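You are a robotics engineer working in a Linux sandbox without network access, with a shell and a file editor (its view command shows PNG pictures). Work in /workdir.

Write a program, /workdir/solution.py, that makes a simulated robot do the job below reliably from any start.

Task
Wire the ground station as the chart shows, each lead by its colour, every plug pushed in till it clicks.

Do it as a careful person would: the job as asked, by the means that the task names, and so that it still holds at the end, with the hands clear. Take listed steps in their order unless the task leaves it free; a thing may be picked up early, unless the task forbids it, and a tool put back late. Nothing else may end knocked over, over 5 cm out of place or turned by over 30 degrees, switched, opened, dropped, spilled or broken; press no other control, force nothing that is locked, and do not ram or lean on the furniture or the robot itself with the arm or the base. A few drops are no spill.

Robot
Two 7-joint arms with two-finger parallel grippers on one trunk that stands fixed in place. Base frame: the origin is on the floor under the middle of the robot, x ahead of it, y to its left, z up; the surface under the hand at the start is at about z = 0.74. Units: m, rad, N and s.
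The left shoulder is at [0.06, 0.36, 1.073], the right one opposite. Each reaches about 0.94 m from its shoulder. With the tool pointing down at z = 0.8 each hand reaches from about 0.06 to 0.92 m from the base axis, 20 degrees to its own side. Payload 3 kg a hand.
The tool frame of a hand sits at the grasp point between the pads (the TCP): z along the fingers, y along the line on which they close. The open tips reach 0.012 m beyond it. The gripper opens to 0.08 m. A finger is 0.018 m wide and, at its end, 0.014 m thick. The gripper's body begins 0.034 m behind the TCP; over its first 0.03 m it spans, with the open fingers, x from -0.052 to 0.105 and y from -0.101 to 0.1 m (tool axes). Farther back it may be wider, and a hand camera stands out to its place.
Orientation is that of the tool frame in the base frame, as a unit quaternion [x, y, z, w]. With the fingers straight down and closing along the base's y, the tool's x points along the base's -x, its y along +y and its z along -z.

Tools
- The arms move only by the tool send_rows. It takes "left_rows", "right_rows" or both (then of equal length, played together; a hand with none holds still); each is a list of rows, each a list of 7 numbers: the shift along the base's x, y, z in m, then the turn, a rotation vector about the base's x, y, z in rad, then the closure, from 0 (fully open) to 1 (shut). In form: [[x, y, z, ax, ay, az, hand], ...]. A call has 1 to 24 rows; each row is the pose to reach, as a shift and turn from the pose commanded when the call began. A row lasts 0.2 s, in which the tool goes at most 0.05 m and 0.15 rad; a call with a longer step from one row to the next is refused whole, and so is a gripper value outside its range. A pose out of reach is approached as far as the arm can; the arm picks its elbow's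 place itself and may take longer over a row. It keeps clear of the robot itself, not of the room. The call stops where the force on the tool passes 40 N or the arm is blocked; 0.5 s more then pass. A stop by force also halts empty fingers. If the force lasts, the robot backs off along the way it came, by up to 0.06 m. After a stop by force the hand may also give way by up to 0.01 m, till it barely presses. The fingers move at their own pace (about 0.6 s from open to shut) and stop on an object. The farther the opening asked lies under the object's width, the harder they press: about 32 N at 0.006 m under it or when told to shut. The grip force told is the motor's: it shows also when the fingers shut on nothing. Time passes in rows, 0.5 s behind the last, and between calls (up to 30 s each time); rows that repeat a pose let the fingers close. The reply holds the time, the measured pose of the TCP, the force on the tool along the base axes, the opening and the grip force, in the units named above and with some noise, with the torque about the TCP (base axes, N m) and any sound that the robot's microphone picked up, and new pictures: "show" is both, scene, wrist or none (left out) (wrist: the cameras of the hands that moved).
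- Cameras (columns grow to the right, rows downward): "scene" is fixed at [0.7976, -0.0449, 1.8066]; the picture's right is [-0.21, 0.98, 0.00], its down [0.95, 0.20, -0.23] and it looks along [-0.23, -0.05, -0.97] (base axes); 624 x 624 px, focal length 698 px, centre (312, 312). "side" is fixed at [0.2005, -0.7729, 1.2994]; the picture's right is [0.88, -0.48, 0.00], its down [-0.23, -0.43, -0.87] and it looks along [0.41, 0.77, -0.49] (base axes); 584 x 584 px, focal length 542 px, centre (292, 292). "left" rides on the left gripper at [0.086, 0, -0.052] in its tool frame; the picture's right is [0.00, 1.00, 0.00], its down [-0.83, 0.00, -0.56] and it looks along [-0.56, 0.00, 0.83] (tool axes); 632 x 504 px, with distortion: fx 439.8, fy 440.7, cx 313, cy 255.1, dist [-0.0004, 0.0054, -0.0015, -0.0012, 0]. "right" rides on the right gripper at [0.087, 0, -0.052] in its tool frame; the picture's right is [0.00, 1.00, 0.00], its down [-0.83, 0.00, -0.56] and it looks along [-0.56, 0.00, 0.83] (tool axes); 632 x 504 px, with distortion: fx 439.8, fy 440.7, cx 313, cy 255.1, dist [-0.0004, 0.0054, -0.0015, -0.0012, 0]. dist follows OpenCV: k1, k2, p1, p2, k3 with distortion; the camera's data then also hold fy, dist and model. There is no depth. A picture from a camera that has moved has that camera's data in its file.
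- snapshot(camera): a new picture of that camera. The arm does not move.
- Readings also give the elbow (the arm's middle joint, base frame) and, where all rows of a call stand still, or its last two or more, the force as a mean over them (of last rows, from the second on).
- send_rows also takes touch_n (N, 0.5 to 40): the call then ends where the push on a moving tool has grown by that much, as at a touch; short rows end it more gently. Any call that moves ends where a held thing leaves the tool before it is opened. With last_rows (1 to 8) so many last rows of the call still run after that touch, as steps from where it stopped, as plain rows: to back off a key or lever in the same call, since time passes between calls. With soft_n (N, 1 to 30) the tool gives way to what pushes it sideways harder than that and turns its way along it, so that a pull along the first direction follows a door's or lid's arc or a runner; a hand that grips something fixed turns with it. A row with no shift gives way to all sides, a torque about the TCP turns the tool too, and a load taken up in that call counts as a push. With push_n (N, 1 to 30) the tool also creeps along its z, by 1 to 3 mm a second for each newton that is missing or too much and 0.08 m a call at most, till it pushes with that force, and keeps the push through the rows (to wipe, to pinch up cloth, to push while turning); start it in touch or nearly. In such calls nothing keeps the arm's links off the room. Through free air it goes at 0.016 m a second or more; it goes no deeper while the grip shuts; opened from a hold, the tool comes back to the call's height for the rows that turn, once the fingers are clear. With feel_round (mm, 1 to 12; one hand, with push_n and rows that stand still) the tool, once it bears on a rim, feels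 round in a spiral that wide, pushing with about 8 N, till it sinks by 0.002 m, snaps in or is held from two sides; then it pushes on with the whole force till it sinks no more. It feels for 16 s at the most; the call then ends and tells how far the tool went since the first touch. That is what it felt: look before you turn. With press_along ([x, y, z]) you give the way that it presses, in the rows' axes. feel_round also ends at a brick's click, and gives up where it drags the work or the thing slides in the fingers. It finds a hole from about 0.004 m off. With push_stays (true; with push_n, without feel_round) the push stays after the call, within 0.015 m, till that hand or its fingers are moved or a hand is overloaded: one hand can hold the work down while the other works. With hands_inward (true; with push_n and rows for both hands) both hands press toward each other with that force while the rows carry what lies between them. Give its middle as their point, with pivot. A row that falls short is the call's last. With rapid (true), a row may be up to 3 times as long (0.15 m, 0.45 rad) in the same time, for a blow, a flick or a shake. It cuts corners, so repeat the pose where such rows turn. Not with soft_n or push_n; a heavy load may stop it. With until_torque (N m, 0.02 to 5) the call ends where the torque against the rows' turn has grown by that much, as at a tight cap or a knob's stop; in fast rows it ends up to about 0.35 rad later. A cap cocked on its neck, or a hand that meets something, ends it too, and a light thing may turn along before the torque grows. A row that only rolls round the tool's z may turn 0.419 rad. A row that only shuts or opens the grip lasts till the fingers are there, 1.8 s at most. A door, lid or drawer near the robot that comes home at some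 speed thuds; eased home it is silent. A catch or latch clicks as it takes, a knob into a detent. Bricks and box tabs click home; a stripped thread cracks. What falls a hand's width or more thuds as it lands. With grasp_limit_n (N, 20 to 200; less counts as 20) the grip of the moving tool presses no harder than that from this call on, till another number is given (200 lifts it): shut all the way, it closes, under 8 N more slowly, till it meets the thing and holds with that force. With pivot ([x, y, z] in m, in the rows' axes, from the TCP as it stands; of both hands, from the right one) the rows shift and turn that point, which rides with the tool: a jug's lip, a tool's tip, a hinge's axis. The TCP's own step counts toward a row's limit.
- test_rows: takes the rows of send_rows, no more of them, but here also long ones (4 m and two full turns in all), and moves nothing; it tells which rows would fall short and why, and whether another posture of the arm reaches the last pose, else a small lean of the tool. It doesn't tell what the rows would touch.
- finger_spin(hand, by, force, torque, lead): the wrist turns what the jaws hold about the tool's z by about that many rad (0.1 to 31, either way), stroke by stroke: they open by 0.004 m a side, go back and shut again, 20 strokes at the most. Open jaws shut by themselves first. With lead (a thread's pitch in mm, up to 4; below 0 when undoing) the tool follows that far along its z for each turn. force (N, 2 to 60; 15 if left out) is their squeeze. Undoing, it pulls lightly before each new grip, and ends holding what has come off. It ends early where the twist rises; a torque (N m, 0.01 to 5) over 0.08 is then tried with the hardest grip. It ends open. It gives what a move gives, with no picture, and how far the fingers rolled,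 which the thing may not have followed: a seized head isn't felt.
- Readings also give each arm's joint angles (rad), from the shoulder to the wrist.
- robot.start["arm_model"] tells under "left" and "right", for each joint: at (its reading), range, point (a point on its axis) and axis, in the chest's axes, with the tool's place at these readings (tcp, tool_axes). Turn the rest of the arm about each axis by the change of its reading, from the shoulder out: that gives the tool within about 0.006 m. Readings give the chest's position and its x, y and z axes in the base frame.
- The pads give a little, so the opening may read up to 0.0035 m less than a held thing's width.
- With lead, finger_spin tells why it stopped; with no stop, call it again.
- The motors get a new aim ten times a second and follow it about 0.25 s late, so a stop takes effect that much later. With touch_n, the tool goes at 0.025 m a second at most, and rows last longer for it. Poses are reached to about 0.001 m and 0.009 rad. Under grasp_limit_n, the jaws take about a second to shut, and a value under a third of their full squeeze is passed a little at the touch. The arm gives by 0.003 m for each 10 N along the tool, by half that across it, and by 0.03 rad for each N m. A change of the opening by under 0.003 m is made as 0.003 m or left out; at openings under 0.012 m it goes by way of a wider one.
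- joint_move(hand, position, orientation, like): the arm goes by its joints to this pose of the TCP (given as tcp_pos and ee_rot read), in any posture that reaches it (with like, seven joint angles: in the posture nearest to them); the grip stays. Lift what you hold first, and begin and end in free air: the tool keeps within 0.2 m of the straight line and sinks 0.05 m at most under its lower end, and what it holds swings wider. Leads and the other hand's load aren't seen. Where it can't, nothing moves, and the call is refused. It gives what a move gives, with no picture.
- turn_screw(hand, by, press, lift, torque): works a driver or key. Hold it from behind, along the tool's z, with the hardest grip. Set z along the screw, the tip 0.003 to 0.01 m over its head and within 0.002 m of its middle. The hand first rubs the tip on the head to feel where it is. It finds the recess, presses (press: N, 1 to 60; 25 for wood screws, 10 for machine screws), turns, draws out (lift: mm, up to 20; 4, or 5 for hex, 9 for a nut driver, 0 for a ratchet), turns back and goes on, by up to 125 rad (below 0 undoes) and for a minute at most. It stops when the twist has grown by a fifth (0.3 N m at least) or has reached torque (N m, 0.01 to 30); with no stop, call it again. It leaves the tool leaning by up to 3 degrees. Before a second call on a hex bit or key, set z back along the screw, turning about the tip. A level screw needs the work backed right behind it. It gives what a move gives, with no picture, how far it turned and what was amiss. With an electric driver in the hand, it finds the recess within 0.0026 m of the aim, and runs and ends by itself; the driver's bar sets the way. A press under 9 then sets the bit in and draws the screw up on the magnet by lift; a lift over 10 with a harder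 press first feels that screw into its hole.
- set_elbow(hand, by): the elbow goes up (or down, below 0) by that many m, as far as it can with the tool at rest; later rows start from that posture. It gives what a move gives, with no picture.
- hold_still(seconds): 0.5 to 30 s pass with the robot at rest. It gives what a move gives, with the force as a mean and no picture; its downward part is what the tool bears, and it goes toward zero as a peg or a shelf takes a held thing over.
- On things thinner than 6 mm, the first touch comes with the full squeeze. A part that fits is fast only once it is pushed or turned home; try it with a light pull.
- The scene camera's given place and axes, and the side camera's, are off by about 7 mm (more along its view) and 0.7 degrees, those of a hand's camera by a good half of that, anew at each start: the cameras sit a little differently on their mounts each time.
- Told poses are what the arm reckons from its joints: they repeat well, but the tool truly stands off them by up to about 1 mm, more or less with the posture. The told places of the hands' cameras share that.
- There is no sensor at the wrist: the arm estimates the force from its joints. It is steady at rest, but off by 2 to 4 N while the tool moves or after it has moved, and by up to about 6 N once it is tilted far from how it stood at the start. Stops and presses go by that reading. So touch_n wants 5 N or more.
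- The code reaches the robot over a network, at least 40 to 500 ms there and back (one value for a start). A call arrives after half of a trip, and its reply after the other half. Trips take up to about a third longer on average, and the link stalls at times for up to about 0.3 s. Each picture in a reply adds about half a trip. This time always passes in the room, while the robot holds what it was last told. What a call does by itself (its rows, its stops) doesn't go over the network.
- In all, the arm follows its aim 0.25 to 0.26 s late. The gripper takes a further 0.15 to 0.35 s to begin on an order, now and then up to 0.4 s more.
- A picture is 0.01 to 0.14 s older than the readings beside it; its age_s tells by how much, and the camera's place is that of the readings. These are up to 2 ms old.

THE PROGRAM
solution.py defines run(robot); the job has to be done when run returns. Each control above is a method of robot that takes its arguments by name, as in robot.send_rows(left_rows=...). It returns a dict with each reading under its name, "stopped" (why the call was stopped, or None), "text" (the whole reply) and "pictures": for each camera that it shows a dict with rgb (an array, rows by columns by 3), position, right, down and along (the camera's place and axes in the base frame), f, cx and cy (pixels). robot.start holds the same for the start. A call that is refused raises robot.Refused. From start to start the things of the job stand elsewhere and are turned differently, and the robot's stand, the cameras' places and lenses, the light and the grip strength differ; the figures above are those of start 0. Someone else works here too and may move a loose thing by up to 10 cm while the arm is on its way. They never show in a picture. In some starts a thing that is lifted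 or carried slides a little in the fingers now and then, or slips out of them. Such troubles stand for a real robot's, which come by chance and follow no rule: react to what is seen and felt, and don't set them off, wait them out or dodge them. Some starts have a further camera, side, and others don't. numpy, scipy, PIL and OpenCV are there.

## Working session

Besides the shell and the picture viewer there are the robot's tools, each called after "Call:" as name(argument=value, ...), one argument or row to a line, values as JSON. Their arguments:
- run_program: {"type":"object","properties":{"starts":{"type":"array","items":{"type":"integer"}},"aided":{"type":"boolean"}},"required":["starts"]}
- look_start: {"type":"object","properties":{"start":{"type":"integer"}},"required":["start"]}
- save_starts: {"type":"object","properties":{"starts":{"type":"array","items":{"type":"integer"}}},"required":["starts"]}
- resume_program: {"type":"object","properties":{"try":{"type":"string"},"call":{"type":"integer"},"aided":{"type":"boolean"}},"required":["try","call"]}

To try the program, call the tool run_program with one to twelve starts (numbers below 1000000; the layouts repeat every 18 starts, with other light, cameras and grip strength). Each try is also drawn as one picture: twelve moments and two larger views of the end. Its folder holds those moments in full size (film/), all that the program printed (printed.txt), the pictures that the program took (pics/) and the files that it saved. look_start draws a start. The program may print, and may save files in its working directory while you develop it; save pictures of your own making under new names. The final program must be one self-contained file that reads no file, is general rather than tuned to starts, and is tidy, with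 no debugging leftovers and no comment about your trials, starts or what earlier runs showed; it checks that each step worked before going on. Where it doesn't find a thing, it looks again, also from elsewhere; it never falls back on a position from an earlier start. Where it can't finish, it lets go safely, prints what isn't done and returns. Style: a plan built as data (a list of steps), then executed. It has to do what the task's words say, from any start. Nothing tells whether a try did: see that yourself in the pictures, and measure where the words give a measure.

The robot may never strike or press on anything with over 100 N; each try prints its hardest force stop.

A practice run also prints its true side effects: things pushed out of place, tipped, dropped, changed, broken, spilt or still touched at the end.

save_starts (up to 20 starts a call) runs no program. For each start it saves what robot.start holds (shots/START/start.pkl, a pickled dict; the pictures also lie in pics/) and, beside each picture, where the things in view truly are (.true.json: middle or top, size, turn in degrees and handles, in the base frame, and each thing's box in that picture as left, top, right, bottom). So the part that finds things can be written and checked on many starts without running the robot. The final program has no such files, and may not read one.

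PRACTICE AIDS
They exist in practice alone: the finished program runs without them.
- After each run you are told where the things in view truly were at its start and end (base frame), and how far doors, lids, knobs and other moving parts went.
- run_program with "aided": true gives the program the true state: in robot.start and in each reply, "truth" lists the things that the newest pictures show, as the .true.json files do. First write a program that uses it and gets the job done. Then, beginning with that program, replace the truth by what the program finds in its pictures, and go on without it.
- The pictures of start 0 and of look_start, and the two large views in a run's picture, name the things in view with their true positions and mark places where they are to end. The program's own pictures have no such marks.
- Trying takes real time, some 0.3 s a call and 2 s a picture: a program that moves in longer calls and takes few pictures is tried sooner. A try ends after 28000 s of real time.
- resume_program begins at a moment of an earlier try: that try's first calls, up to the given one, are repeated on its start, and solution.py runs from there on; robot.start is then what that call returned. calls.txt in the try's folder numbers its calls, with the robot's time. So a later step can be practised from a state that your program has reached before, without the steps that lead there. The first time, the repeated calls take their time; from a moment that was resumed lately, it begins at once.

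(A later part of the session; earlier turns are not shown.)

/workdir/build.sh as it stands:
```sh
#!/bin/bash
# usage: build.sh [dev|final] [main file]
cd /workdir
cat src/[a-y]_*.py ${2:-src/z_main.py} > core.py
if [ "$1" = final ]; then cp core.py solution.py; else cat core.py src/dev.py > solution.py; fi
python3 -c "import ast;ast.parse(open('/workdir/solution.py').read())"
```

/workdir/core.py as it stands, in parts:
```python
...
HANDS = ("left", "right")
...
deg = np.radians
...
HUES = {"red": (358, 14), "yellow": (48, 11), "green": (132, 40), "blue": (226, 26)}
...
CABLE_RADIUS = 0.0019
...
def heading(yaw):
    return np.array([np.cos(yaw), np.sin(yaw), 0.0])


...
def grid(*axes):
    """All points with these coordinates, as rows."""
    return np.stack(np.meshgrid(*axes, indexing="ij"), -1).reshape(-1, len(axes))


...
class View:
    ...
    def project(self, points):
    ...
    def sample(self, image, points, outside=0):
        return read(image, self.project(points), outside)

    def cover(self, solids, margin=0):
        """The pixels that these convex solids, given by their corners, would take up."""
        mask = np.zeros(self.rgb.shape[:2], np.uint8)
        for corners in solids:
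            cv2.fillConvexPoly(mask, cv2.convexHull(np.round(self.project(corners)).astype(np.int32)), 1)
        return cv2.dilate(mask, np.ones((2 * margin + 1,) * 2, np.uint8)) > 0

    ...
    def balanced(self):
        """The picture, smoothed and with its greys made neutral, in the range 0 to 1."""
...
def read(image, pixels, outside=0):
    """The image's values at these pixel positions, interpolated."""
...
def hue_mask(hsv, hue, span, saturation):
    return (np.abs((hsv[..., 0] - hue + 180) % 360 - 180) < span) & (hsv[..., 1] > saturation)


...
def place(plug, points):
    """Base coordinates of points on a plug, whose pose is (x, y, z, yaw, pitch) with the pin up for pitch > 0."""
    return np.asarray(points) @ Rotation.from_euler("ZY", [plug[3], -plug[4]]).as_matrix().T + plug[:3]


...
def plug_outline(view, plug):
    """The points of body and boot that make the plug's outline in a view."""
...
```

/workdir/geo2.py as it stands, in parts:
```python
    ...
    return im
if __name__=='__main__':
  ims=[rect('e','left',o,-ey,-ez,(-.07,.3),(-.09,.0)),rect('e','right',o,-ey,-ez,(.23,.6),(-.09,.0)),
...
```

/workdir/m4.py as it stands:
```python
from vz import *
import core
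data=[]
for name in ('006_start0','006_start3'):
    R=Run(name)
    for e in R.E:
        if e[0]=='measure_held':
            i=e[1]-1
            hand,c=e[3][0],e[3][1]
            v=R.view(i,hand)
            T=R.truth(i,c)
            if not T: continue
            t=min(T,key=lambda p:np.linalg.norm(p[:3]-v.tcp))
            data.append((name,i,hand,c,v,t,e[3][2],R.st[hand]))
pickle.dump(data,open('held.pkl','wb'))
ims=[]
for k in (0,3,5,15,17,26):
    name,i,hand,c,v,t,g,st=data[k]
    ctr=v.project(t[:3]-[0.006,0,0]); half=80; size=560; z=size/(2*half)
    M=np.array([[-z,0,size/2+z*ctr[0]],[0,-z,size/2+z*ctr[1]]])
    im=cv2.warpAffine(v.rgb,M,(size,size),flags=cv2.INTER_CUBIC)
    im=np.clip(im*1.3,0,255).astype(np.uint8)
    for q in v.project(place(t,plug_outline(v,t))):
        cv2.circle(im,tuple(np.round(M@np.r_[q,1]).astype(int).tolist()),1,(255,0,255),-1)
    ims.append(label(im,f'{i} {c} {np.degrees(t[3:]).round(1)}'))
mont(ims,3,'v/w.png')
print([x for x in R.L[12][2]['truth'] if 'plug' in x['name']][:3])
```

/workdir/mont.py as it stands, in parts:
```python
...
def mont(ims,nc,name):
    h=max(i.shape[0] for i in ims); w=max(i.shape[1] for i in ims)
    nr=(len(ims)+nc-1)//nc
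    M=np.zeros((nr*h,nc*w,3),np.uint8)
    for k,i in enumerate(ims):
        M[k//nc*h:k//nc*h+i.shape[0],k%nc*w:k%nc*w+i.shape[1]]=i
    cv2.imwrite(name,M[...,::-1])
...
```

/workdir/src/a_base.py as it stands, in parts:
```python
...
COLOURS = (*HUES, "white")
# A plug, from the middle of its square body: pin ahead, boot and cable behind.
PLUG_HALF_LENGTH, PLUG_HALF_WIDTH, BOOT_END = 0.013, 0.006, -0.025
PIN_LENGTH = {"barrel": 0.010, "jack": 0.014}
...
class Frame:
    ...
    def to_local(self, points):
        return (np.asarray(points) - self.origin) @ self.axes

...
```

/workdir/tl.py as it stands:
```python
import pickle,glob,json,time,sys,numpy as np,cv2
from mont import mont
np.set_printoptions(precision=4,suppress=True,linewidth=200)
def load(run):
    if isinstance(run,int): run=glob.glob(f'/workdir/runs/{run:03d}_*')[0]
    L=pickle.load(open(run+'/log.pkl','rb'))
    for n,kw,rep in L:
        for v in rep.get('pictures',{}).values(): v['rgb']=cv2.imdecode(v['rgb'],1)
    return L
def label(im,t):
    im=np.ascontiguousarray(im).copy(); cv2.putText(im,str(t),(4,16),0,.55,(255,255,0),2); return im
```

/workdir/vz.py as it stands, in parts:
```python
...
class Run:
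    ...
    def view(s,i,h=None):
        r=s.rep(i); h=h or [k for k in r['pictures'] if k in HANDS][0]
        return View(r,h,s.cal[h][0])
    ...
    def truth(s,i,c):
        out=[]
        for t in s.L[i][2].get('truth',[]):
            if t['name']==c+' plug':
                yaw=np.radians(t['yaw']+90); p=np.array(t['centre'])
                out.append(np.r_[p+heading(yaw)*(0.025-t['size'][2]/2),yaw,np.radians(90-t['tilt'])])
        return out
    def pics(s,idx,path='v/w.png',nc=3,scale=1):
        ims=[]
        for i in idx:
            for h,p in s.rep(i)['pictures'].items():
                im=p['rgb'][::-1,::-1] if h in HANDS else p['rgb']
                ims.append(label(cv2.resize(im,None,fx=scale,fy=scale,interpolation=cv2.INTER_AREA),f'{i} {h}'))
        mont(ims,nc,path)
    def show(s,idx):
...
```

View /workdir/v/w.png

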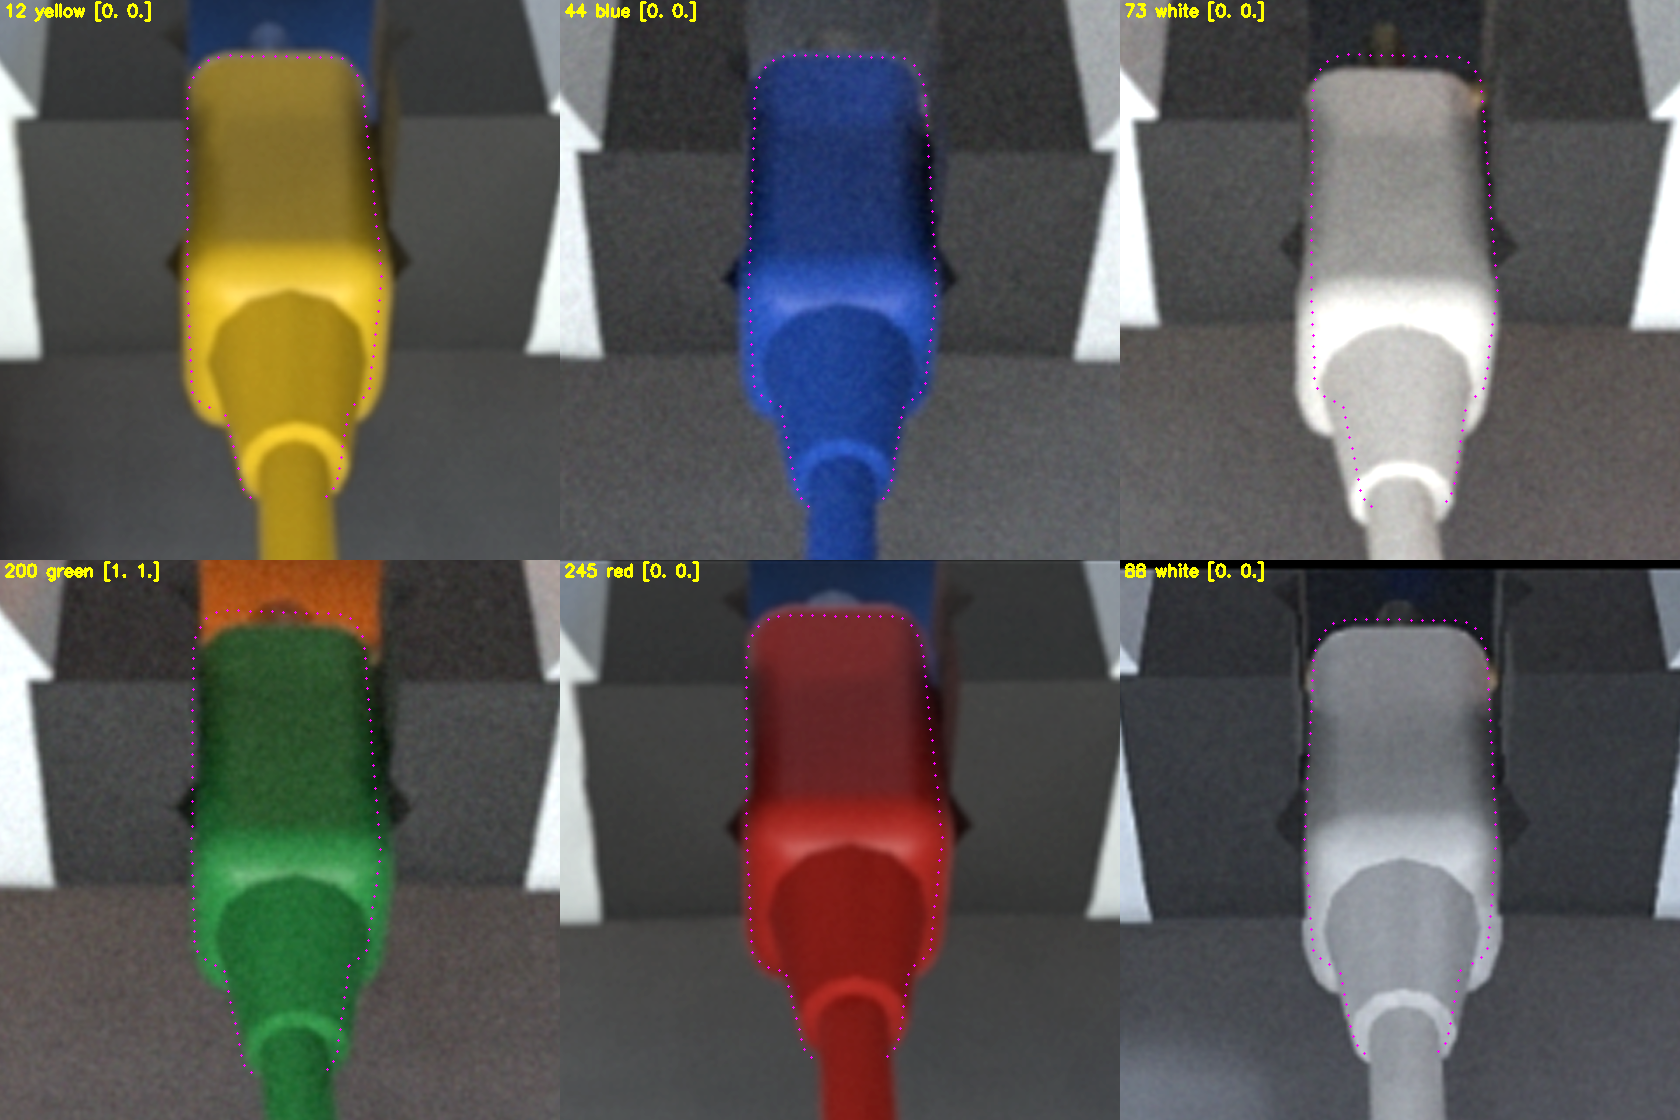

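```bash
cd /workdir && cat > m5.py <<'EOF'
from vz import *
import core
from scipy.optimize import minimize
data=pickle.load(open('held.pkl','rb'))
def parts(hl=0.013,hw=0.006,rounding=0.0025,r0=0.0045,r1=0.0028,be=-0.025):
    turns=np.arange(16)*np.pi/8
    a,b=grid(*[np.linspace(0,np.pi/2,5)]*2).T
    corner=np.array([hl,hw,hw])+rounding*(np.column_stack([np.sin(a),np.cos(a)*np.cos(b),np.cos(a)*np.sin(b)])-1)
    body=(corner*grid(*[[-1,1]]*3)[:,None]).reshape(-1,3)
    ring=lambda x,r: np.column_stack([np.full(16,x),r*np.cos(turns),r*np.sin(turns)])
    return body,np.vstack([ring(-hl,r0),ring(be,r1)]),np.vstack([ring(be,CABLE_RADIUS),ring(be-0.012,CABLE_RADIUS)])
def slope(im,s):
    im=cv2.GaussianBlur(im.astype(np.float32),(0,0),s)
    return np.stack(np.gradient(im)[::-1],-1)
def edges(view,plug):
    P=core.PLUG_PARTS
    pts=plug_outline(view,plug)
    n=view.sample(slope(view.cover([place(plug,p) for p in P[:2]]),2),place(plug,pts))
    arcs=[]
    for ring,sg in ((P[1][:9],1),(P[1][16:25],-1)):
        arc=np.column_stack([np.interp(np.linspace(0.5,7.5,22),range(9),c) for c in ring.T])
        px=view.project(place(plug,arc)); t=np.gradient(px,axis=0); nn=np.column_stack([t[:,1],-t[:,0]])
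        nn*=np.sign(((px-px[[0,-1]].mean(0))*nn).sum(1))[:,None]*sg
        pts=np.vstack([pts,arc]); n=np.vstack([n,nn])
    return pts,n/np.maximum(np.linalg.norm(n,axis=1),1e-9)[:,None]
def strength(view,c):
    im=view.balanced()
    if c=='white': return im.min(2)
    hsv=cv2.cvtColor(im,cv2.COLOR_RGB2HSV)
    return np.ptp(im,axis=2)*hue_mask(hsv,HUES[c][0],HUES[c][1]+8,0.0)
def grad(view,c,s):
    S=strength(view,c).astype(np.float32)
    top=cv2.GaussianBlur(cv2.dilate(S,np.ones((15,15),np.uint8)),(0,0),4)
    return slope(S,s)/(top[...,None]+0.05)
def fit(view,c,guess,G=None,w=0.0):
    G=grad(view,c,1.0) if G is None else G
    sp=np.array([0.002,0.001,0.002,0.04,0.1]); ch=np.zeros(5)
    for it in range(2):
        pts,n=edges(view,guess+sp*ch)
        f=lambda ch:-(view.sample(G,place(guess+sp*ch,pts))*n).sum(1).mean()+w*np.log1p(ch**2).sum()
        r=minimize(f,ch,method='Nelder-Mead',options=dict(initial_simplex=ch+0.3*np.vstack([np.zeros(5),np.eye(5)]),xatol=0.01,fatol=1e-5)); ch=r.x
    return guess+sp*ch,-r.fun
if __name__=='__main__':
    Gs=[grad(d[4],d[3],1.0) for d in data]
    def run(**k):
        core.PLUG_PARTS=parts(**k); E=[];sc=[]
        for d,G in zip(data,Gs):
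            name,i,hand,c,v,t,g,st=d
            p,s=fit(v,c,t,G); E.append(np.r_[(p-t)[:3]*1000,np.degrees(p[3]-t[3]),np.degrees(p[4]-t[4])]); sc.append(s)
        E=np.array(E); print(k,'score',np.mean(sc).round(5),'mean',E.mean(0).round(2),'sd',E.std(0).round(2),flush=True); return E,sc
    E,sc=run()
    for d,e,s in zip(data,E,sc): print(d[0],d[1],d[2],d[3],e.round(1),round(s,3),np.degrees(d[5][3:]).round())
    for k in (dict(rounding=0.002),dict(rounding=0.003),dict(hw=0.0062),dict(r0=0.0048),dict(r0=0.0043),dict(r1=0.003),dict(r1=0.0026),dict(be=-0.0245),dict(be=-0.0255)): run(**k)
EOF
time python3 m5.py
```

```text
{} score 0.08178 mean [-3.34  0.19  1.49  0.05  0.23] sd [1.04 0.35 0.88 0.36 2.55]
006_start0 12 left yellow [-3.2  0.1  1.7  0.5 -2.1] 0.104 [0. 0.]
006_start0 24 left yellow [-2.9  0.5  1.9  0.3 -1.9] 0.105 [0. 0.]
006_start0 34 left yellow [-3.8  0.5  1.8 -0.6 -1.6] 0.096 [1. 0.]
006_start0 44 right blue [-3.6  0.3  2.3  0.2 -2.6] 0.092 [0. 0.]
006_start0 54 right blue [-4.2  0.2  1.5 -0.3 -0.7] 0.103 [ 0. -1.]
006_start0 73 right white [-3.3  0.5  0.5  0.1  1.5] 0.072 [0. 0.]
006_start0 85 right white [-4.5  0.3  2.1 -0.3 -0.8] 0.064 [ 1. -1.]
006_start0 97 right white [-3.3 -0.4  0.7  0.9  1.6] 0.071 [0. 0.]
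006_start0 109 right white [-5.   0.4  3.1 -0.1 -1. ] 0.064 [ 0. -1.]
006_start0 126 right white [-4.2  0.7  2.6  0.4 -2.4] 0.067 [0. 0.]
006_start0 136 right white [-4.4  0.2  3.  -0.  -3. ] 0.059 [1. 0.]
006_start0 146 right white [-4.2  0.3  1.5 -0.3  1.1] 0.063 [1. 0.]
006_start0 163 right white [-4.8  0.5  2.3  0.3 -1.6] 0.061 [ 0. -1.]
006_start0 173 right white [-2.8 -0.   0.6  0.   2. ] 0.061 [0. 0.]
006_start0 185 right white [-3.7  1.   2.   0.2 -2.1] 0.062 [0. 0.]
006_start0 200 right green [-1.2 -0.5 -0.8  0.1 -0.3] 0.093 [1. 1.]
006_start0 210 right green [ 0.1 -0.3 -0.6 -0.4 -2.7] 0.084 [2. 3.]
006_start0 245 left red [-2.3  0.1  1.6  0.4 -1.7] 0.101 [0. 0.]
006_start0 270 right red [-2.9  0.3  2.   0.  -0.1] 0.099 [ 0. -1.]
006_start3 12 left yellow [-2.6  0.2  1.3 -0.1  0.7] 0.096 [0. 0.]
006_start3 24 left yellow [-2.7  0.3  1.6 -0.   0.8] 0.082 [0. 0.]
006_start3 36 left yellow [-4.  -0.1  2.3  0.  -3.3] 0.082 [0. 0.]
006_start3 46 left yellow [-5.   0.6  2.5  0.3 -2.2] 0.088 [-1.  0.]
006_start3 58 left yellow [-3.6  0.5  0.9  0.3  0.6] 0.076 [0. 0.]
006_start3 68 right blue [-4.6 -0.1  1.4 -0.3  5.1] 0.094 [ 1. -4.]
006_start3 78 right blue [-2.2 -0.8  0.   0.3  1. ] 0.095 [0. 0.]
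006_start3 88 right white [-2.1 -0.   0.2  0.4  1.4] 0.077 [0. 0.]
006_start3 100 left white [-3.2  0.2  1.8  0.5  0.6] 0.064 [0. 0.]
006_start3 112 left white [-3.4  0.5  1.6  0.5  3. ] 0.081 [-1. -1.]
006_start3 122 left white [-3.5  0.1  1.2 -0.6  9.6] 0.079 [ 1. -4.]
006_start3 132 left white [-3.3  0.3  1.5 -0.2  2.7] 0.079 [ 0. -1.]
006_start3 142 left white [-3.5 -0.1  1.9 -0.6  3. ] 0.082 [ 1. -1.]
006_start3 152 left white [-3.3  0.3  1.4  0.5  1.3] 0.081 [0. 0.]
006_start3 267 left red [-2.6  0.1  0.9 -0.2  0.9] 0.096 [0. 0.]
006_start3 295 left red [-3.   0.   1.9 -0.5  1.5] 0.088 [0. 0.]
{'rounding': 0.002} score 0.0825 mean [-2.34  0.18  0.79  0.09 -0.  ] sd [0.97 0.35 0.82 0.39 2.61]
{'rounding': 0.003} score 0.07876 mean [-4.17  0.21  2.15  0.04 -0.09] sd [1.06 0.35 0.88 0.38 2.53]
{'hw': 0.0062} score 0.08015 mean [-1.15  0.14  0.03  0.11  1.33] sd [1.1  0.34 0.85 0.42 2.58]
{'r0': 0.0048} score 0.08065 mean [-2.88  0.18  1.22  0.06  0.68] sd [1.3  0.35 1.01 0.4  2.72]
{'r0': 0.0043} score 0.0815 mean [-3.5   0.2   1.63  0.04 -0.29] sd [1.35 0.35 1.05 0.39 2.61]
{'r1': 0.003} score 0.0824 mean [-2.69  0.19  1.19  0.07 -0.3 ] sd [0.97 0.34 0.77 0.37 2.33]
{'r1': 0.0026} score 0.07878 mean [-3.09  0.19  1.31  0.12  0.99] sd [1.69 0.35 1.34 0.42 3.09]
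{'be': -0.0245} score 0.08383 mean [-3.65  0.2   1.64  0.09  0.14] sd [0.91 0.35 0.67 0.37 2.62]
{'be': -0.0255} score 0.07986 mean [-2.9   0.18  1.26  0.07  0.46] sd [1.08 0.35 0.81 0.37 2.53]
real	0m11.718s
user	0m11.727s
sys	0m0.163s
```

```bash
cd /workdir && cat > m6.py <<'EOF'
from m5 import *
data=[d for d in data if abs(d[5][4])<deg(1.5)]
Gs=[grad(d[4],d[3],1.0) for d in data]
def fit2(view,t,G,ch):
    sp=np.array([0.0006,0.0005,0.0005,0.015,0.015])
    pts,n=edges(view,t+sp*ch)
    f=lambda ch:-(view.sample(G,place(t+sp*ch,pts))*n).sum(1).mean()+0.0006*(ch**2).sum()
    r=minimize(f,ch,method='Nelder-Mead',options=dict(initial_simplex=ch+0.7*np.vstack([np.zeros(5),np.eye(5)]),xatol=0.03,fatol=1e-5))
    return r.x,-r.fun,sp*r.x
k=dict(hl=0.013,hw=0.006,rounding=0.002,r0=0.0045,r1=0.003,be=-0.0247)
chs=[np.zeros(5) for d in data]
def ev(k):
    core.PLUG_PARTS=parts(**k)
    o=[fit2(d[4],d[5],G,ch) for d,G,ch in zip(data,Gs,chs)]
    return np.mean([x[1] for x in o]),[x[0] for x in o],np.array([x[2] for x in o])
best,chs,E=ev(k); best,chs,E=ev(k)
for step in (0.0003,0.0003,0.00015,0.00015,0.00007,0.00007):
    for n in k:
        for sg in (1,-1):
            k2={**k,n:k[n]+sg*step}; s,c2,E2=ev(k2)
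            if s>best+1e-5: best,chs,k,E=s,c2,k2,E2; break
    print({a:round(b*1000,2) for a,b in k.items()},round(best,5),(E.mean(0)*[1e3,1e3,1e3,57,57]).round(2),flush=True)
EOF
time python3 m6.py
```

```text
{'hl': 13.3, 'hw': 6.0, 'rounding': 2.0, 'r0': 4.2, 'r1': 3.0, 'be': -24.4} 0.08583 [-0.73  0.17 -0.16  0.15  0.13]
{'hl': 13.6, 'hw': 6.0, 'rounding': 2.3, 'r0': 4.5, 'r1': 3.0, 'be': -24.1} 0.08827 [-0.88  0.17 -0.12  0.15  0.45]
{'hl': 13.75, 'hw': 6.0, 'rounding': 2.3, 'r0': 4.65, 'r1': 3.15, 'be': -24.1} 0.08976 [-0.75  0.17 -0.25  0.15  0.48]
{'hl': 13.9, 'hw': 6.0, 'rounding': 2.45, 'r0': 4.65, 'r1': 3.15, 'be': -24.25} 0.09003 [-0.66  0.16 -0.26  0.12  0.38]
{'hl': 13.97, 'hw': 6.07, 'rounding': 2.52, 'r0': 4.72, 'r1': 3.08, 'be': -24.25} 0.09141 [-0.56  0.16 -0.37  0.12  0.27]
{'hl': 14.04, 'hw': 6.07, 'rounding': 2.59, 'r0': 4.72, 'r1': 3.08, 'be': -24.25} 0.09163 [-0.6   0.15 -0.34  0.11  0.23]
real	0m23.050s
user	0m22.995s
sys	0m0.120s
```

```bash
cd /workdir && sed -i 's/0.025-t\[/0.024-t[/' vz.py && python3 - <<'EOF'
import re
p='/workdir/src/a_base.py'; s=open(p).read()
s=s.replace("PLUG_HALF_LENGTH, PLUG_HALF_WIDTH, BOOT_END = 0.013, 0.006, -0.025","PLUG_HALF_LENGTH, PLUG_HALF_WIDTH, BOOT_END = 0.014, 0.006, -0.024")
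open(p,'w').write(s)
EOF
./build.sh dev && python3 m4.py >/dev/null && cat > m6.py <<'EOF'
from m5 import *
Gs=[grad(d[4],d[3],1.0) for d in data]
def run(**k):
    core.PLUG_PARTS=parts(**k); E=[];sc=[]
    for d,G in zip(data,Gs):
        name,i,hand,c,v,t,g,st=d
        p,s=fit(v,c,t,G); E.append(np.r_[(p-t)[:3]*1000,np.degrees(p[3]-t[3]),np.degrees(p[4]-t[4])]); sc.append(s)
    E=np.array(E); print(k,'score',np.mean(sc).round(5),'mean',E.mean(0).round(2),'sd',E.std(0).round(2),flush=True); return E,sc
k=dict(hl=0.014,hw=0.006,rounding=0.0025,r0=0.0047,r1=0.0031,be=-0.024)
E,sc=run(**k)
for d,e,s in zip(data,E,sc): print(d[0],d[1],d[2],d[3],e.round(1),round(s,3),np.degrees(d[5][3:]).round())
for kk in (dict(rounding=0.002),dict(rounding=0.003),dict(hw=0.0061),dict(r0=0.0048),dict(r0=0.0046),dict(r1=0.003),dict(r1=0.0032)): run(**{**k,**kk})
R=Run('006_start0')
for c in COLOURS:
    print(c,[(R.st['left'].to_local(p[:3])*1000).round(1) for p in R.truth(len(R.L)-1,c)])
EOF
python3 m6.py
```

```text
{'hl': 0.014, 'hw': 0.006, 'rounding': 0.0025, 'r0': 0.0047, 'r1': 0.0031, 'be': -0.024} score 0.09442 mean [-0.4   0.16  0.1   0.11  0.43] sd [0.66 0.33 0.6  0.33 2.21]
006_start0 12 left yellow [ 0.3 -0.1 -0.1  0.5 -0.5] 0.115 [0. 0.]
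006_start0 24 left yellow [ 0.2  0.4  0.3  0.4 -0.4] 0.117 [0. 0.]
006_start0 34 left yellow [-0.3  0.5  0.1 -0.2  0.3] 0.107 [1. 0.]
006_start0 44 right blue [ 0.3  0.3 -0.   0.4 -0.1] 0.103 [0. 0.]
006_start0 54 right blue [ 0.   0.1 -1.1 -0.   1.6] 0.113 [ 0. -1.]
006_start0 73 right white [-1.   0.4 -0.5  0.  -0.4] 0.09 [0. 0.]
006_start0 85 right white [-0.8  0.3 -0.2  0.1  1.8] 0.082 [ 1. -1.]
006_start0 97 right white [-0.7 -0.5 -0.3  0.6 -0.1] 0.087 [0. 0.]
006_start0 109 right white [-1.   0.4  0.6  0.3  1.9] 0.083 [ 0. -1.]
006_start0 126 right white [-0.6  0.6  0.3  0.5  0. ] 0.085 [0. 0.]
006_start0 136 right white [-0.4 -0.1  0.4 -0.3  0.1] 0.079 [1. 0.]
006_start0 146 right white [-1.1  0.3 -0.  -0.1 -0.2] 0.08 [1. 0.]
006_start0 163 right white [-1.3  0.4  0.   0.5  1. ] 0.079 [ 0. -1.]
006_start0 173 right white [-0.1 -0.1 -0.6 -0.2  0.3] 0.078 [0. 0.]
006_start0 185 right white [-0.6  0.8  0.   0.   0.1] 0.081 [0. 0.]
006_start0 200 right green [ 0.4 -0.5 -1.3 -0.2 -2.9] 0.108 [1. 1.]
006_start0 210 right green [ 1.7 -0.3 -0.9 -0.5 -5.6] 0.097 [2. 3.]
006_start0 245 left red [ 0.8 -0.1  0.   0.4 -0.3] 0.11 [0. 0.]
006_start0 270 right red [0.1 0.3 0.  0.1 1.9] 0.111 [ 0. -1.]
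006_start3 12 left yellow [ 0.1  0.2  0.3 -0.  -0.3] 0.108 [0. 0.]
006_start3 24 left yellow [-0.2  0.3  0.8  0.  -0.3] 0.092 [0. 0.]
006_start3 36 left yellow [-0.1 -0.1  0.7  0.2 -0.9] 0.085 [0. 0.]
006_start3 46 left yellow [-1.2  0.6  0.8  0.4 -0.1] 0.092 [-1.  0.]
006_start3 58 left yellow [-1.2  0.5  0.4  0.3  0. ] 0.085 [0. 0.]
006_start3 68 right blue [-0.7  0.  -0.5 -0.   7.2] 0.099 [ 1. -4.]
006_start3 78 right blue [-0.1 -0.8 -0.6  0.3 -0.6] 0.106 [0. 0.]
006_start3 88 right white [ 0.1 -0.  -0.6  0.4 -0.2] 0.093 [0. 0.]
006_start3 100 left white [-0.8  0.2  1.1  0.4 -0.4] 0.075 [0. 0.]
006_start3 112 left white [-1.   0.5  0.7  0.6  1.7] 0.093 [-1. -1.]
006_start3 122 left white [-1.4  0.1  0.4 -0.4  7.8] 0.092 [ 1. -4.]
006_start3 132 left white [-0.8  0.3  0.6 -0.2  1.4] 0.09 [ 0. -1.]
006_start3 142 left white [-1.2 -0.   1.1 -0.5  1.5] 0.094 [ 1. -1.]
006_start3 152 left white [-0.9  0.4  0.6  0.5  0. ] 0.093 [0. 0.]
006_start3 267 left red [ 0.1  0.2 -0.2 -0.  -0.3] 0.107 [0. 0.]
006_start3 295 left red [-0.6  0.   1.1 -0.5  0.1] 0.096 [0. 0.]
{'hl': 0.014, 'hw': 0.006, 'rounding': 0.002, 'r0': 0.0047, 'r1': 0.0031, 'be': -0.024} score 0.0905 mean [ 0.46  0.16 -0.54  0.15  0.41] sd [0.68 0.34 0.65 0.34 2.25]
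{'hl': 0.014, 'hw': 0.006, 'rounding': 0.003, 'r0': 0.0047, 'r1': 0.0031, 'be': -0.024} score 0.09365 mean [-1.52  0.18  0.89  0.08  0.34] sd [0.78 0.34 0.62 0.36 2.18]
{'hl': 0.014, 'hw': 0.0061, 'rounding': 0.0025, 'r0': 0.0047, 'r1': 0.0031, 'be': -0.024} score 0.09408 mean [ 0.48  0.14 -0.49  0.12  0.69] sd [0.76 0.33 0.7  0.34 2.23]
{'hl': 0.014, 'hw': 0.006, 'rounding': 0.0025, 'r0': 0.0048, 'r1': 0.0031, 'be': -0.024} score 0.09432 mean [-0.23  0.16 -0.02  0.12  0.57] sd [0.65 0.33 0.6  0.32 2.21]
{'hl': 0.014, 'hw': 0.006, 'rounding': 0.0025, 'r0': 0.0046, 'r1': 0.0031, 'be': -0.024} score 0.09418 mean [-0.57  0.16  0.21  0.1   0.29] sd [0.7  0.33 0.63 0.33 2.2 ]
{'hl': 0.014, 'hw': 0.006, 'rounding': 0.0025, 'r0': 0.0047, 'r1': 0.003, 'be': -0.024} score 0.09451 mean [-0.75  0.17  0.31  0.09  0.18] sd [0.7  0.34 0.59 0.32 2.22]
{'hl': 0.014, 'hw': 0.006, 'rounding': 0.0025, 'r0': 0.0047, 'r1': 0.0032, 'be': -0.024} score 0.09324 mean [-0.04  0.16 -0.11  0.12  0.68] sd [0.69 0.33 0.67 0.33 2.16]
red [array([-13.5, 261.7,  42.2]), array([-15.8, -34.3,  43.2])]
yellow [array([-16.7, 209.7,  42.2]), array([-17.1, 137.7,  42.2])]
green [array([-15.3,  84.7,  43.2]), array([-16. , -86.3,  43.2])]
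blue [array([ -15.3, -138.3,   42.2]), array([ -17.8, -262.3,   42.2])]
white [array([-115. ,   30.8,    6.2]), array([-115.4, -208.1,    7.2])]
```

```bash
cd /workdir && ls shots | tr '\n' ' ' && ls shots/0 shots/0/pics && python3 - <<'EOF'
import json,glob,numpy as np
t=json.load(open('/workdir/shots/0/pics/000_scene.true.json'))
t=t if isinstance(t,list) else t.get('things',t)
print([ (x['name'],x.get('centre'),x.get('size')) for x in t if 'plug' not in x['name']])
EOF
cat > m4.py <<'EOF'
from vz import *
# settling: change of measured pose against the commanded shift, for free moves
for name in ('006_start0',):
    R=Run(name); out=[]
    for i in range(2,len(R.L)):
        n,kw,r=R.L[i]; p=R.L[i-1][2]
        if n!='send_rows' or r['stopped'] or 'push_n' in kw or 'push_n' in R.L[i-1][1] or p.get('stopped'): continue
        for h in HANDS:
            if h+'_rows' in kw:
                row=np.array(kw[h+'_rows'][-1])
                d=np.array(r[h+'_tcp_pos'])-p[h+'_tcp_pos']-row[:3]
                a=(Rotation.from_quat(r[h+'_ee_rot'])*(Rotation.from_rotvec(row[3:6])*Rotation.from_quat(p[h+'_ee_rot'])).inv()).magnitude()
                out.append((np.linalg.norm(row[:3]),np.linalg.norm(d)*1000,np.degrees(a)))
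    out=np.array(out)
    for lo,hi in ((0,1e-6),(1e-6,0.03),(0.03,0.15),(0.15,1)):
        m=(out[:,0]>=lo)&(out[:,0]<hi); print(lo,hi,m.sum(),np.percentile(out[m,1],[50,90,100]).round(2),np.percentile(out[m,2],[50,90,100]).round(2))
    R.show([12,13,14,15,16])
    print(R.L[14][2]['text'][-900:])
EOF
python3 m4.py
```

```text
0 1 10 11 12 13 14 15 16 17 2 3 4 5 6 7 8 9 shots/0:
pics
start.pkl

shots/0/pics:
000_left.json
000_left.png
000_left.true.json
000_right.json
000_right.png
000_right.true.json
000_scene.json
000_scene.png
000_scene.true.json
000_side.json
000_side.png
000_side.true.json
[('yellow lead', [0.43, 0.052, 0.742], None), ('green lead', [0.496, -0.379, 0.744], None), ('white lead', [0.525, -0.306, 0.743], None), ('red lead', [0.576, 0.157, 0.743], None), ('blue lead', [0.541, -0.202, 0.744], None)]
0 1e-06 66 [0.24 0.83 1.12] [0.   0.16 0.46]
1e-06 0.03 32 [0.62 1.   2.39] [0.   0.32 0.43]
0.03 0.15 77 [0.69 1.08 3.61] [0.18 0.47 0.72]
0.15 1 118 [0.68 1.01 1.55] [0.31 0.46 0.59]
12 send_rows {'show': 'wrist', 'left_rows': 14} 33.8  
     left [-59.9 209.9  50.9] [0.3 3.1] last row [ 0.1172  0.0928  0.036  -0.     -0.      0.1561  1.    ] F [0.5, 0.3, 0.1] w 0.0116 q [0.304, 0.693, -0.002, 1.85, -0.024, 0.548, 0.326]
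13 send_rows {'left_rows': 5} 36.0  
     left [-30.4 210.7  49.6] [0.3 3.1] last row [ 0.0301  0.0005 -0.0015  0.      0.      0.      1.    ] F [0.3, 0.3, -0.4] w 0.0116 q [0.288, 0.763, -0.002, 1.721, -0.021, 0.607, 0.309]
14 send_rows {'push_n': 24.0, 'feel_round': 4, 'press_along': [0.9999901916623457, 0.004429060747516404, 0.0], 'left_rows': 4} 39.8 stopped in row 4 (left hand): it sank and bears again, or is held from two sides; the comm snap
     left [-15.9 210.   51.3] [0.1 2.4] last row [0. 0. 0. 0. 0. 0. 1.] F [-2.8, 0.5, 0.6] w 0.0116 q [0.283, 0.798, -0.002, 1.642, -0.021, 0.661, 0.3]
     {'the left tool went since the first touch': [0.0127, -0.0003, 0.0009], 'stopped in row 4 (left hand)': 'it sank and bears again, or is held from two sides; the commanded pose is now the measured one'}
15 send_rows {'left_rows': 11} 42.9  pop
     left [-119.3  210.1   50.3] [0.2 2.7] last row [-0.1041 -0.0005  0.     -0.0039 -0.0104  0.0023  1.    ] F [1.0, -0.3, -0.4] w 0.0116 q [0.335, 0.576, -0.005, 2.075, -0.031, 0.447, 0.361]
16 send_rows {'touch_n': 7, 'left_rows': 8} 45.5  
     left [-119.5  210.    16.7] [0.2 2.7] last row [ 0.      0.     -0.0343  0.      0.      0.      1.    ] F [0.8, 0.7, -0.7] w 0.0116 q [0.335, 0.656, -0.005, 2.051, -0.033, 0.391, 0.365]
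t_moment: [-0.09, -0.08, -0.05]
left_width: 0.0116
left_finger_force: 31.8
left_joint angles: [0.283, 0.798, -0.002, 1.642, -0.021, 0.661, 0.3]
left_elbow: [0.3331, 0.2809, 1.2348]
right_tcp_pos: [0.5382, -0.4608, 1.0995]
right_ee_rot: [-0.002, 0.996, 0.0, -0.088]
right_force: [0.4, -1.7, -2.5]
right_mean force: [0.23, -1.09, -2.18]
right_moment: [0.22, 0.04, 0.0]
right_width: 0.0236
right_finger_force: 0.0
right_joint angles: [0.086, -0.098, -0.271, 2.073, -0.059, 1.335, -0.166]
right_elbow: [0.11, -0.3781, 1.395]
left joints allow a turn about the tool's z of: [4.363, -2.269]
the left tool went since the first touch: [0.0127, -0.0003, 0.0009]
chest position: [-0.0001, -0.0, 1.0732]
chest axes: [[1.0, 0.0, 0.0001], [0.0, 1.0, 0.0], [-0.0001, 0.0, 1.0]]
heard: snap
stopped in row 4 (left hand): it sank and bears again, or is held from two sides; the commanded pose is now the measured one
```

```bash
cd /workdir && cat > m4.py <<'EOF'
from vz import *
ims=[]
for k in range(18):
    s=pickle.load(open(f'shots/{k}/start.pkl','rb'))
    P={}
    for f in glob.glob(f'shots/{k}/pics/*.true.json'):
        t=json.load(open(f)); t=t if isinstance(t,list) else t.get('things',t)
        for x in t:
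            if 'plug' in x['name']: P[(x['name'],*x['centre'])]=x
    pic=s['pictures']['scene']
    A=np.column_stack([pic[n] for n in ('right','down','along')]); pos=np.array(pic['position'])
    xs=np.arange(0.85,0.15,-0.0026); ys=np.arange(0.55,-0.55,-0.0026)
    G=grid(xs,ys,[0.742]); L=(G-pos)@A; px=(L[:,:2]/L[:,2:]*pic['f']+[pic['cx'],pic['cy']]).reshape(len(xs),len(ys),2)
    im=cv2.remap(np.asarray(pic['rgb']),px.astype(np.float32),None,cv2.INTER_LINEAR)
    im=np.clip(im*1.4,0,255).astype(np.uint8)
    col=dict(red=(255,0,0),yellow=(255,230,0),green=(0,220,0),blue=(60,120,255),white=(255,255,255))
    for (n,x,y,z),t in P.items():
        yaw=np.radians(t['yaw']+90); a=np.array([x,y,z])
        q=[(int((0.55-p[1])/0.0026),int((0.85-p[0])/0.0026)) for p in (a-0.024*heading(yaw),a+0.024*heading(yaw))]
        cv2.line(im,*q,(0,0,0),6); cv2.line(im,*q,col[n.split()[0]],3)
    ims.append(label(im,k))
mont(ims,4,'v/w.png')
EOF
python3 m4.py
```

```text
(no output)
```

View /workdir/v/w.png

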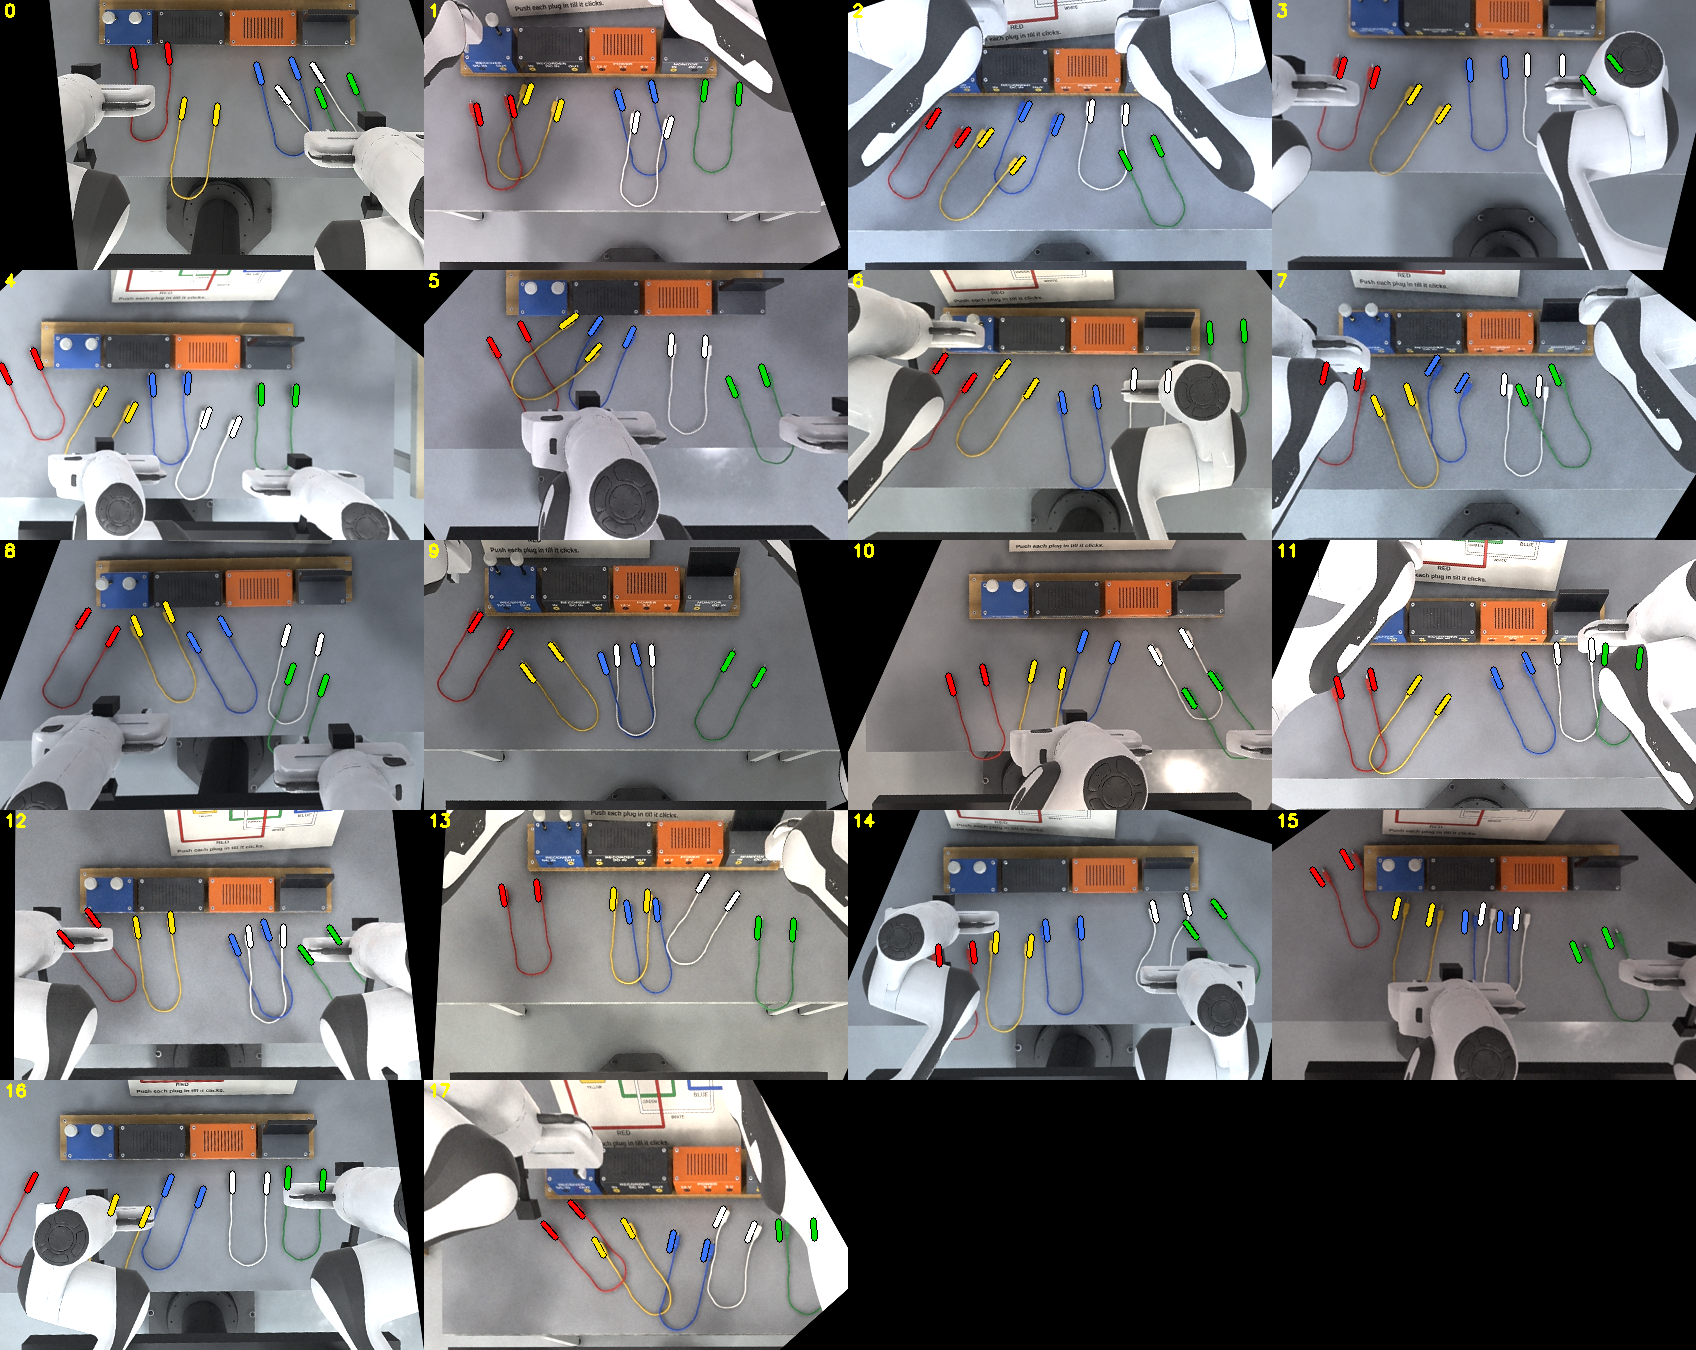

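```bash
cd /workdir && grep -n "" runs/006_start0/trace.txt | sed -n '/\[245 /,$p' | cut -c1-190 | head -32; ls runs/006_start0/film; cat > m4.py <<'EOF'
from vz import *
R=Run('006_start0')
R.show(range(258,266))
R.pics([i for i in range(255,268) if R.L[i][2].get('pictures')][:5],nc=3,scale=0.85)
EOF
python3 m4.py | cut -c1-200
```

```text
202:[245 742.7]   measure_held  -> [-59.2 262.7 43.8 -0° -0.4°]
203:[247 749.1]    < stopped in row 4 (left hand): it sank and bears again, or is held from two sides; the commanded pose is now the measured one snap
204:[247 749.1]   insert  -> True
205:[249 754.6] WIRE (#5red)
206:[250 757.1]   survey (red) -> (([-29.0 155.5 6.0 9° 0.5°]))
207:[250 757.1]   choose_grip  -> (G(21.3 left [-189.3 148.4 13.1 -18° 3.0°] off161 shift))
208:[251 761.2]   look_closely  -> ([-29.2 153.5 6.9 9° -0.2°])
209:[251 761.2]   choose_grip  -> (G(13.6 left [-93.6 146.4 13.1 18° 3.0°] off65 shift))
210:[253 766.2]    < stopped in row 6 (left hand): the force on the tool changed by as much as was asked; the commanded pose now lies on the row's line, as far along as th None
211:[253 766.2]   take  -> False
212:[256 773.1]   survey (red) -> (([-28.6 154.9 6.1 10° -0.1°]))
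213:[256 773.1]   choose_grip  -> (G(19.7 right [-196.4 152.9 13.8 -36° 11.0°] off169 shift))
214:[257 778.2]   look_closely  -> ([-29.3 152.5 6.6 11° -1.5°])
215:[257 778.2]   choose_grip  -> (G(12.1 right [-69.5 145.2 13.8 -12° 11.0°] off41 shift))
216:[260 785.2]   take  -> True
217:[260 785.2]   free_spot  -> [-142.3 100.3 13.8 -23° 11.0°]
218:[262 789.9]   shift  -> None
219:[264 795.1]    < stopped in row 9 (right hand): the force on the tool passed its limit at 62 N (the readings are from after the stop); the commanded pose is now the me None
220:[265 797.0]    < stopped in row 2 (right hand): the force on the tool passed its limit at 45 N (the readings are from after the stop); the commanded pose is now the me None
221:[265 797.0]    F right [6.8, 8.2, -12.4]
222:[265 797.0]   survey (red) -> (([-104.3 85.5 6.2 -21° 0.3°]))
223:[265 797.0]   choose_grip  -> (G(1.0 right [-114.5 89.4 14.6 -21° 3.0°] off11 D))
224:[266 800.0]   look_closely  -> ([-104.1 85.3 6.6 -21° -0.7°])
225:[266 800.0]   choose_grip  -> (G(0.4 right [-106.0 86.0 14.6 -21° 3.0°] off2 D))
226:[269 806.2]   take  -> True
227:[270 809.7]   measure_held  -> [-62.0 -33.8 43.7 0° -0.3°]
228:[272 815.9]    < stopped in row 4 (right hand): it sank and bears again, or is held from two sides; the commanded pose is now the measured one snap
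229:[272 815.9]   insert  -> True
230:[274 820.9] filled 8
00_0s.png
01_26s.png
02_65s.png
03_93s.png
04_121s.png
05_175s.png
06_233s.png
07_361s.png
08_446s.png
09_555s.png
10_771s.png
11_821s.png
258 send_rows {'right_rows': 8} 781.3  
     right [-68.2 146.   35.9] [-11.4  11. ] last row [-0.0163 -0.0054 -0.0489 -0.0018 -0.1405 -0.3831  0.7375] F [-0.6, -1.2, -1.8] w 0.0206 q [0.826, 1.049, -0.213, 1.265, 0.044, 0.724, 0.897]
259 send_rows {'touch_n': 7, 'right_rows': 6} 783.4  
     right [-68.  145.9  14.4] [-11.3  11. ] last row [ 0.      0.     -0.022   0.      0.      0.      0.7375] F [-1.5, -1.0, 0.6] w 0.0206 q [0.82, 1.096, -0.208, 1.237, 0.045, 0.705, 0.899]
260 send_rows {'right_rows': 3} 785.2  
     right [-68.1 146.4  14.4] [-11.4  10.8] last row [0. 0. 0. 0. 0. 0. 1.] F [-0.4, 1.4, 0.5] w 0.0026 q [0.819, 1.096, -0.206, 1.236, 0.045, 0.705, 0.899]
261 send_rows {'right_rows': 11} 788.4  
     right [-140.5  100.6   22.2] [-22.5  11.2] last row [-0.0725 -0.0452  0.008   0.     -0.     -0.19    1.    ] F [-2.4, -1.4, -1.8] w 0.0026 q [0.946, 0.857, -0.283, 1.7, 0.061, 0.532, 1.105]
262 send_rows {'touch_n': 7, 'right_rows': 3} 789.9  
     right [-140.9  101.2   14.9] [-22.5  11.2] last row [ 0.     0.    -0.007  0.     0.     0.     1.   ] F [-0.4, -1.2, -1.8] w 0.0026 q [0.944, 0.873, -0.279, 1.691, 0.063, 0.525, 1.108]
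263 send_rows {'right_rows': 3} 791.7  
     right [-140.9  101.2   14.9] [-22.5  11.2] last row [0.  0.  0.  0.  0.  0.  0.7] F [-0.4, -1.2, -1.5] w 0.0236 q [0.944, 0.873, -0.279, 1.691, 0.063, 0.525, 1.107]
264 send_rows {'right_rows': 16} 795.1 stopped in row 9 (right hand): the force on the tool passed its limit at 62 N (the reading 
     right [-142.9   38.5  188.5] [-16.9   3.1] last row [-0.0242 -0.3102  0.3449  0.1137  0.5684  0.3831  0.7   ] F [3.1, 3.5, -9.2] w 0.0377 q [0.885, 0.464, -0.312, 1.836, 0.091, 0.86, 0.84]
     {'stops so far': '1, the hardest at 62 N', 'stopped in row 9 (right hand)': 'the force on the tool passed its limit at 62 N (the readings are from after the stop); the commanded pose is now the m
265 send_rows {'show': 'wrist', 'left_rows': 9, 'right_rows': 9} 797.0 stopped in row 2 (right hand): the force on the tool passed its limit at 45 N (the reading 
     left [-196.7  399.9  359.7] [  0.1 -11.4] last row [ 0.0359 -0.2098  0.     -0.0009  0.2094 -0.      0.7   ] F [1.4, 0.1, 0.1] w 0.0236 q [-0.098, -0.098, 0.099, 2.073, 0.005, 1.365, 0.002]
     right [-140.1   27.5  184.6] [-16.3   1. ] last row [-0.0222 -0.2485  0.1715  0.1061  0.4293  0.2798  0.7   ] F [6.8, 8.2, -12.4] w 0.032 q [0.848, 0.468, -0.297, 1.834, 0.122, 0.878, 0.785]
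     {'stops so far': '2, the hardest at 62 N', 'stopped in row 2 (right hand)': 'the force on the tool passed its limit at 45 N (the readings are from after the stop); the commanded pose is now the m
```

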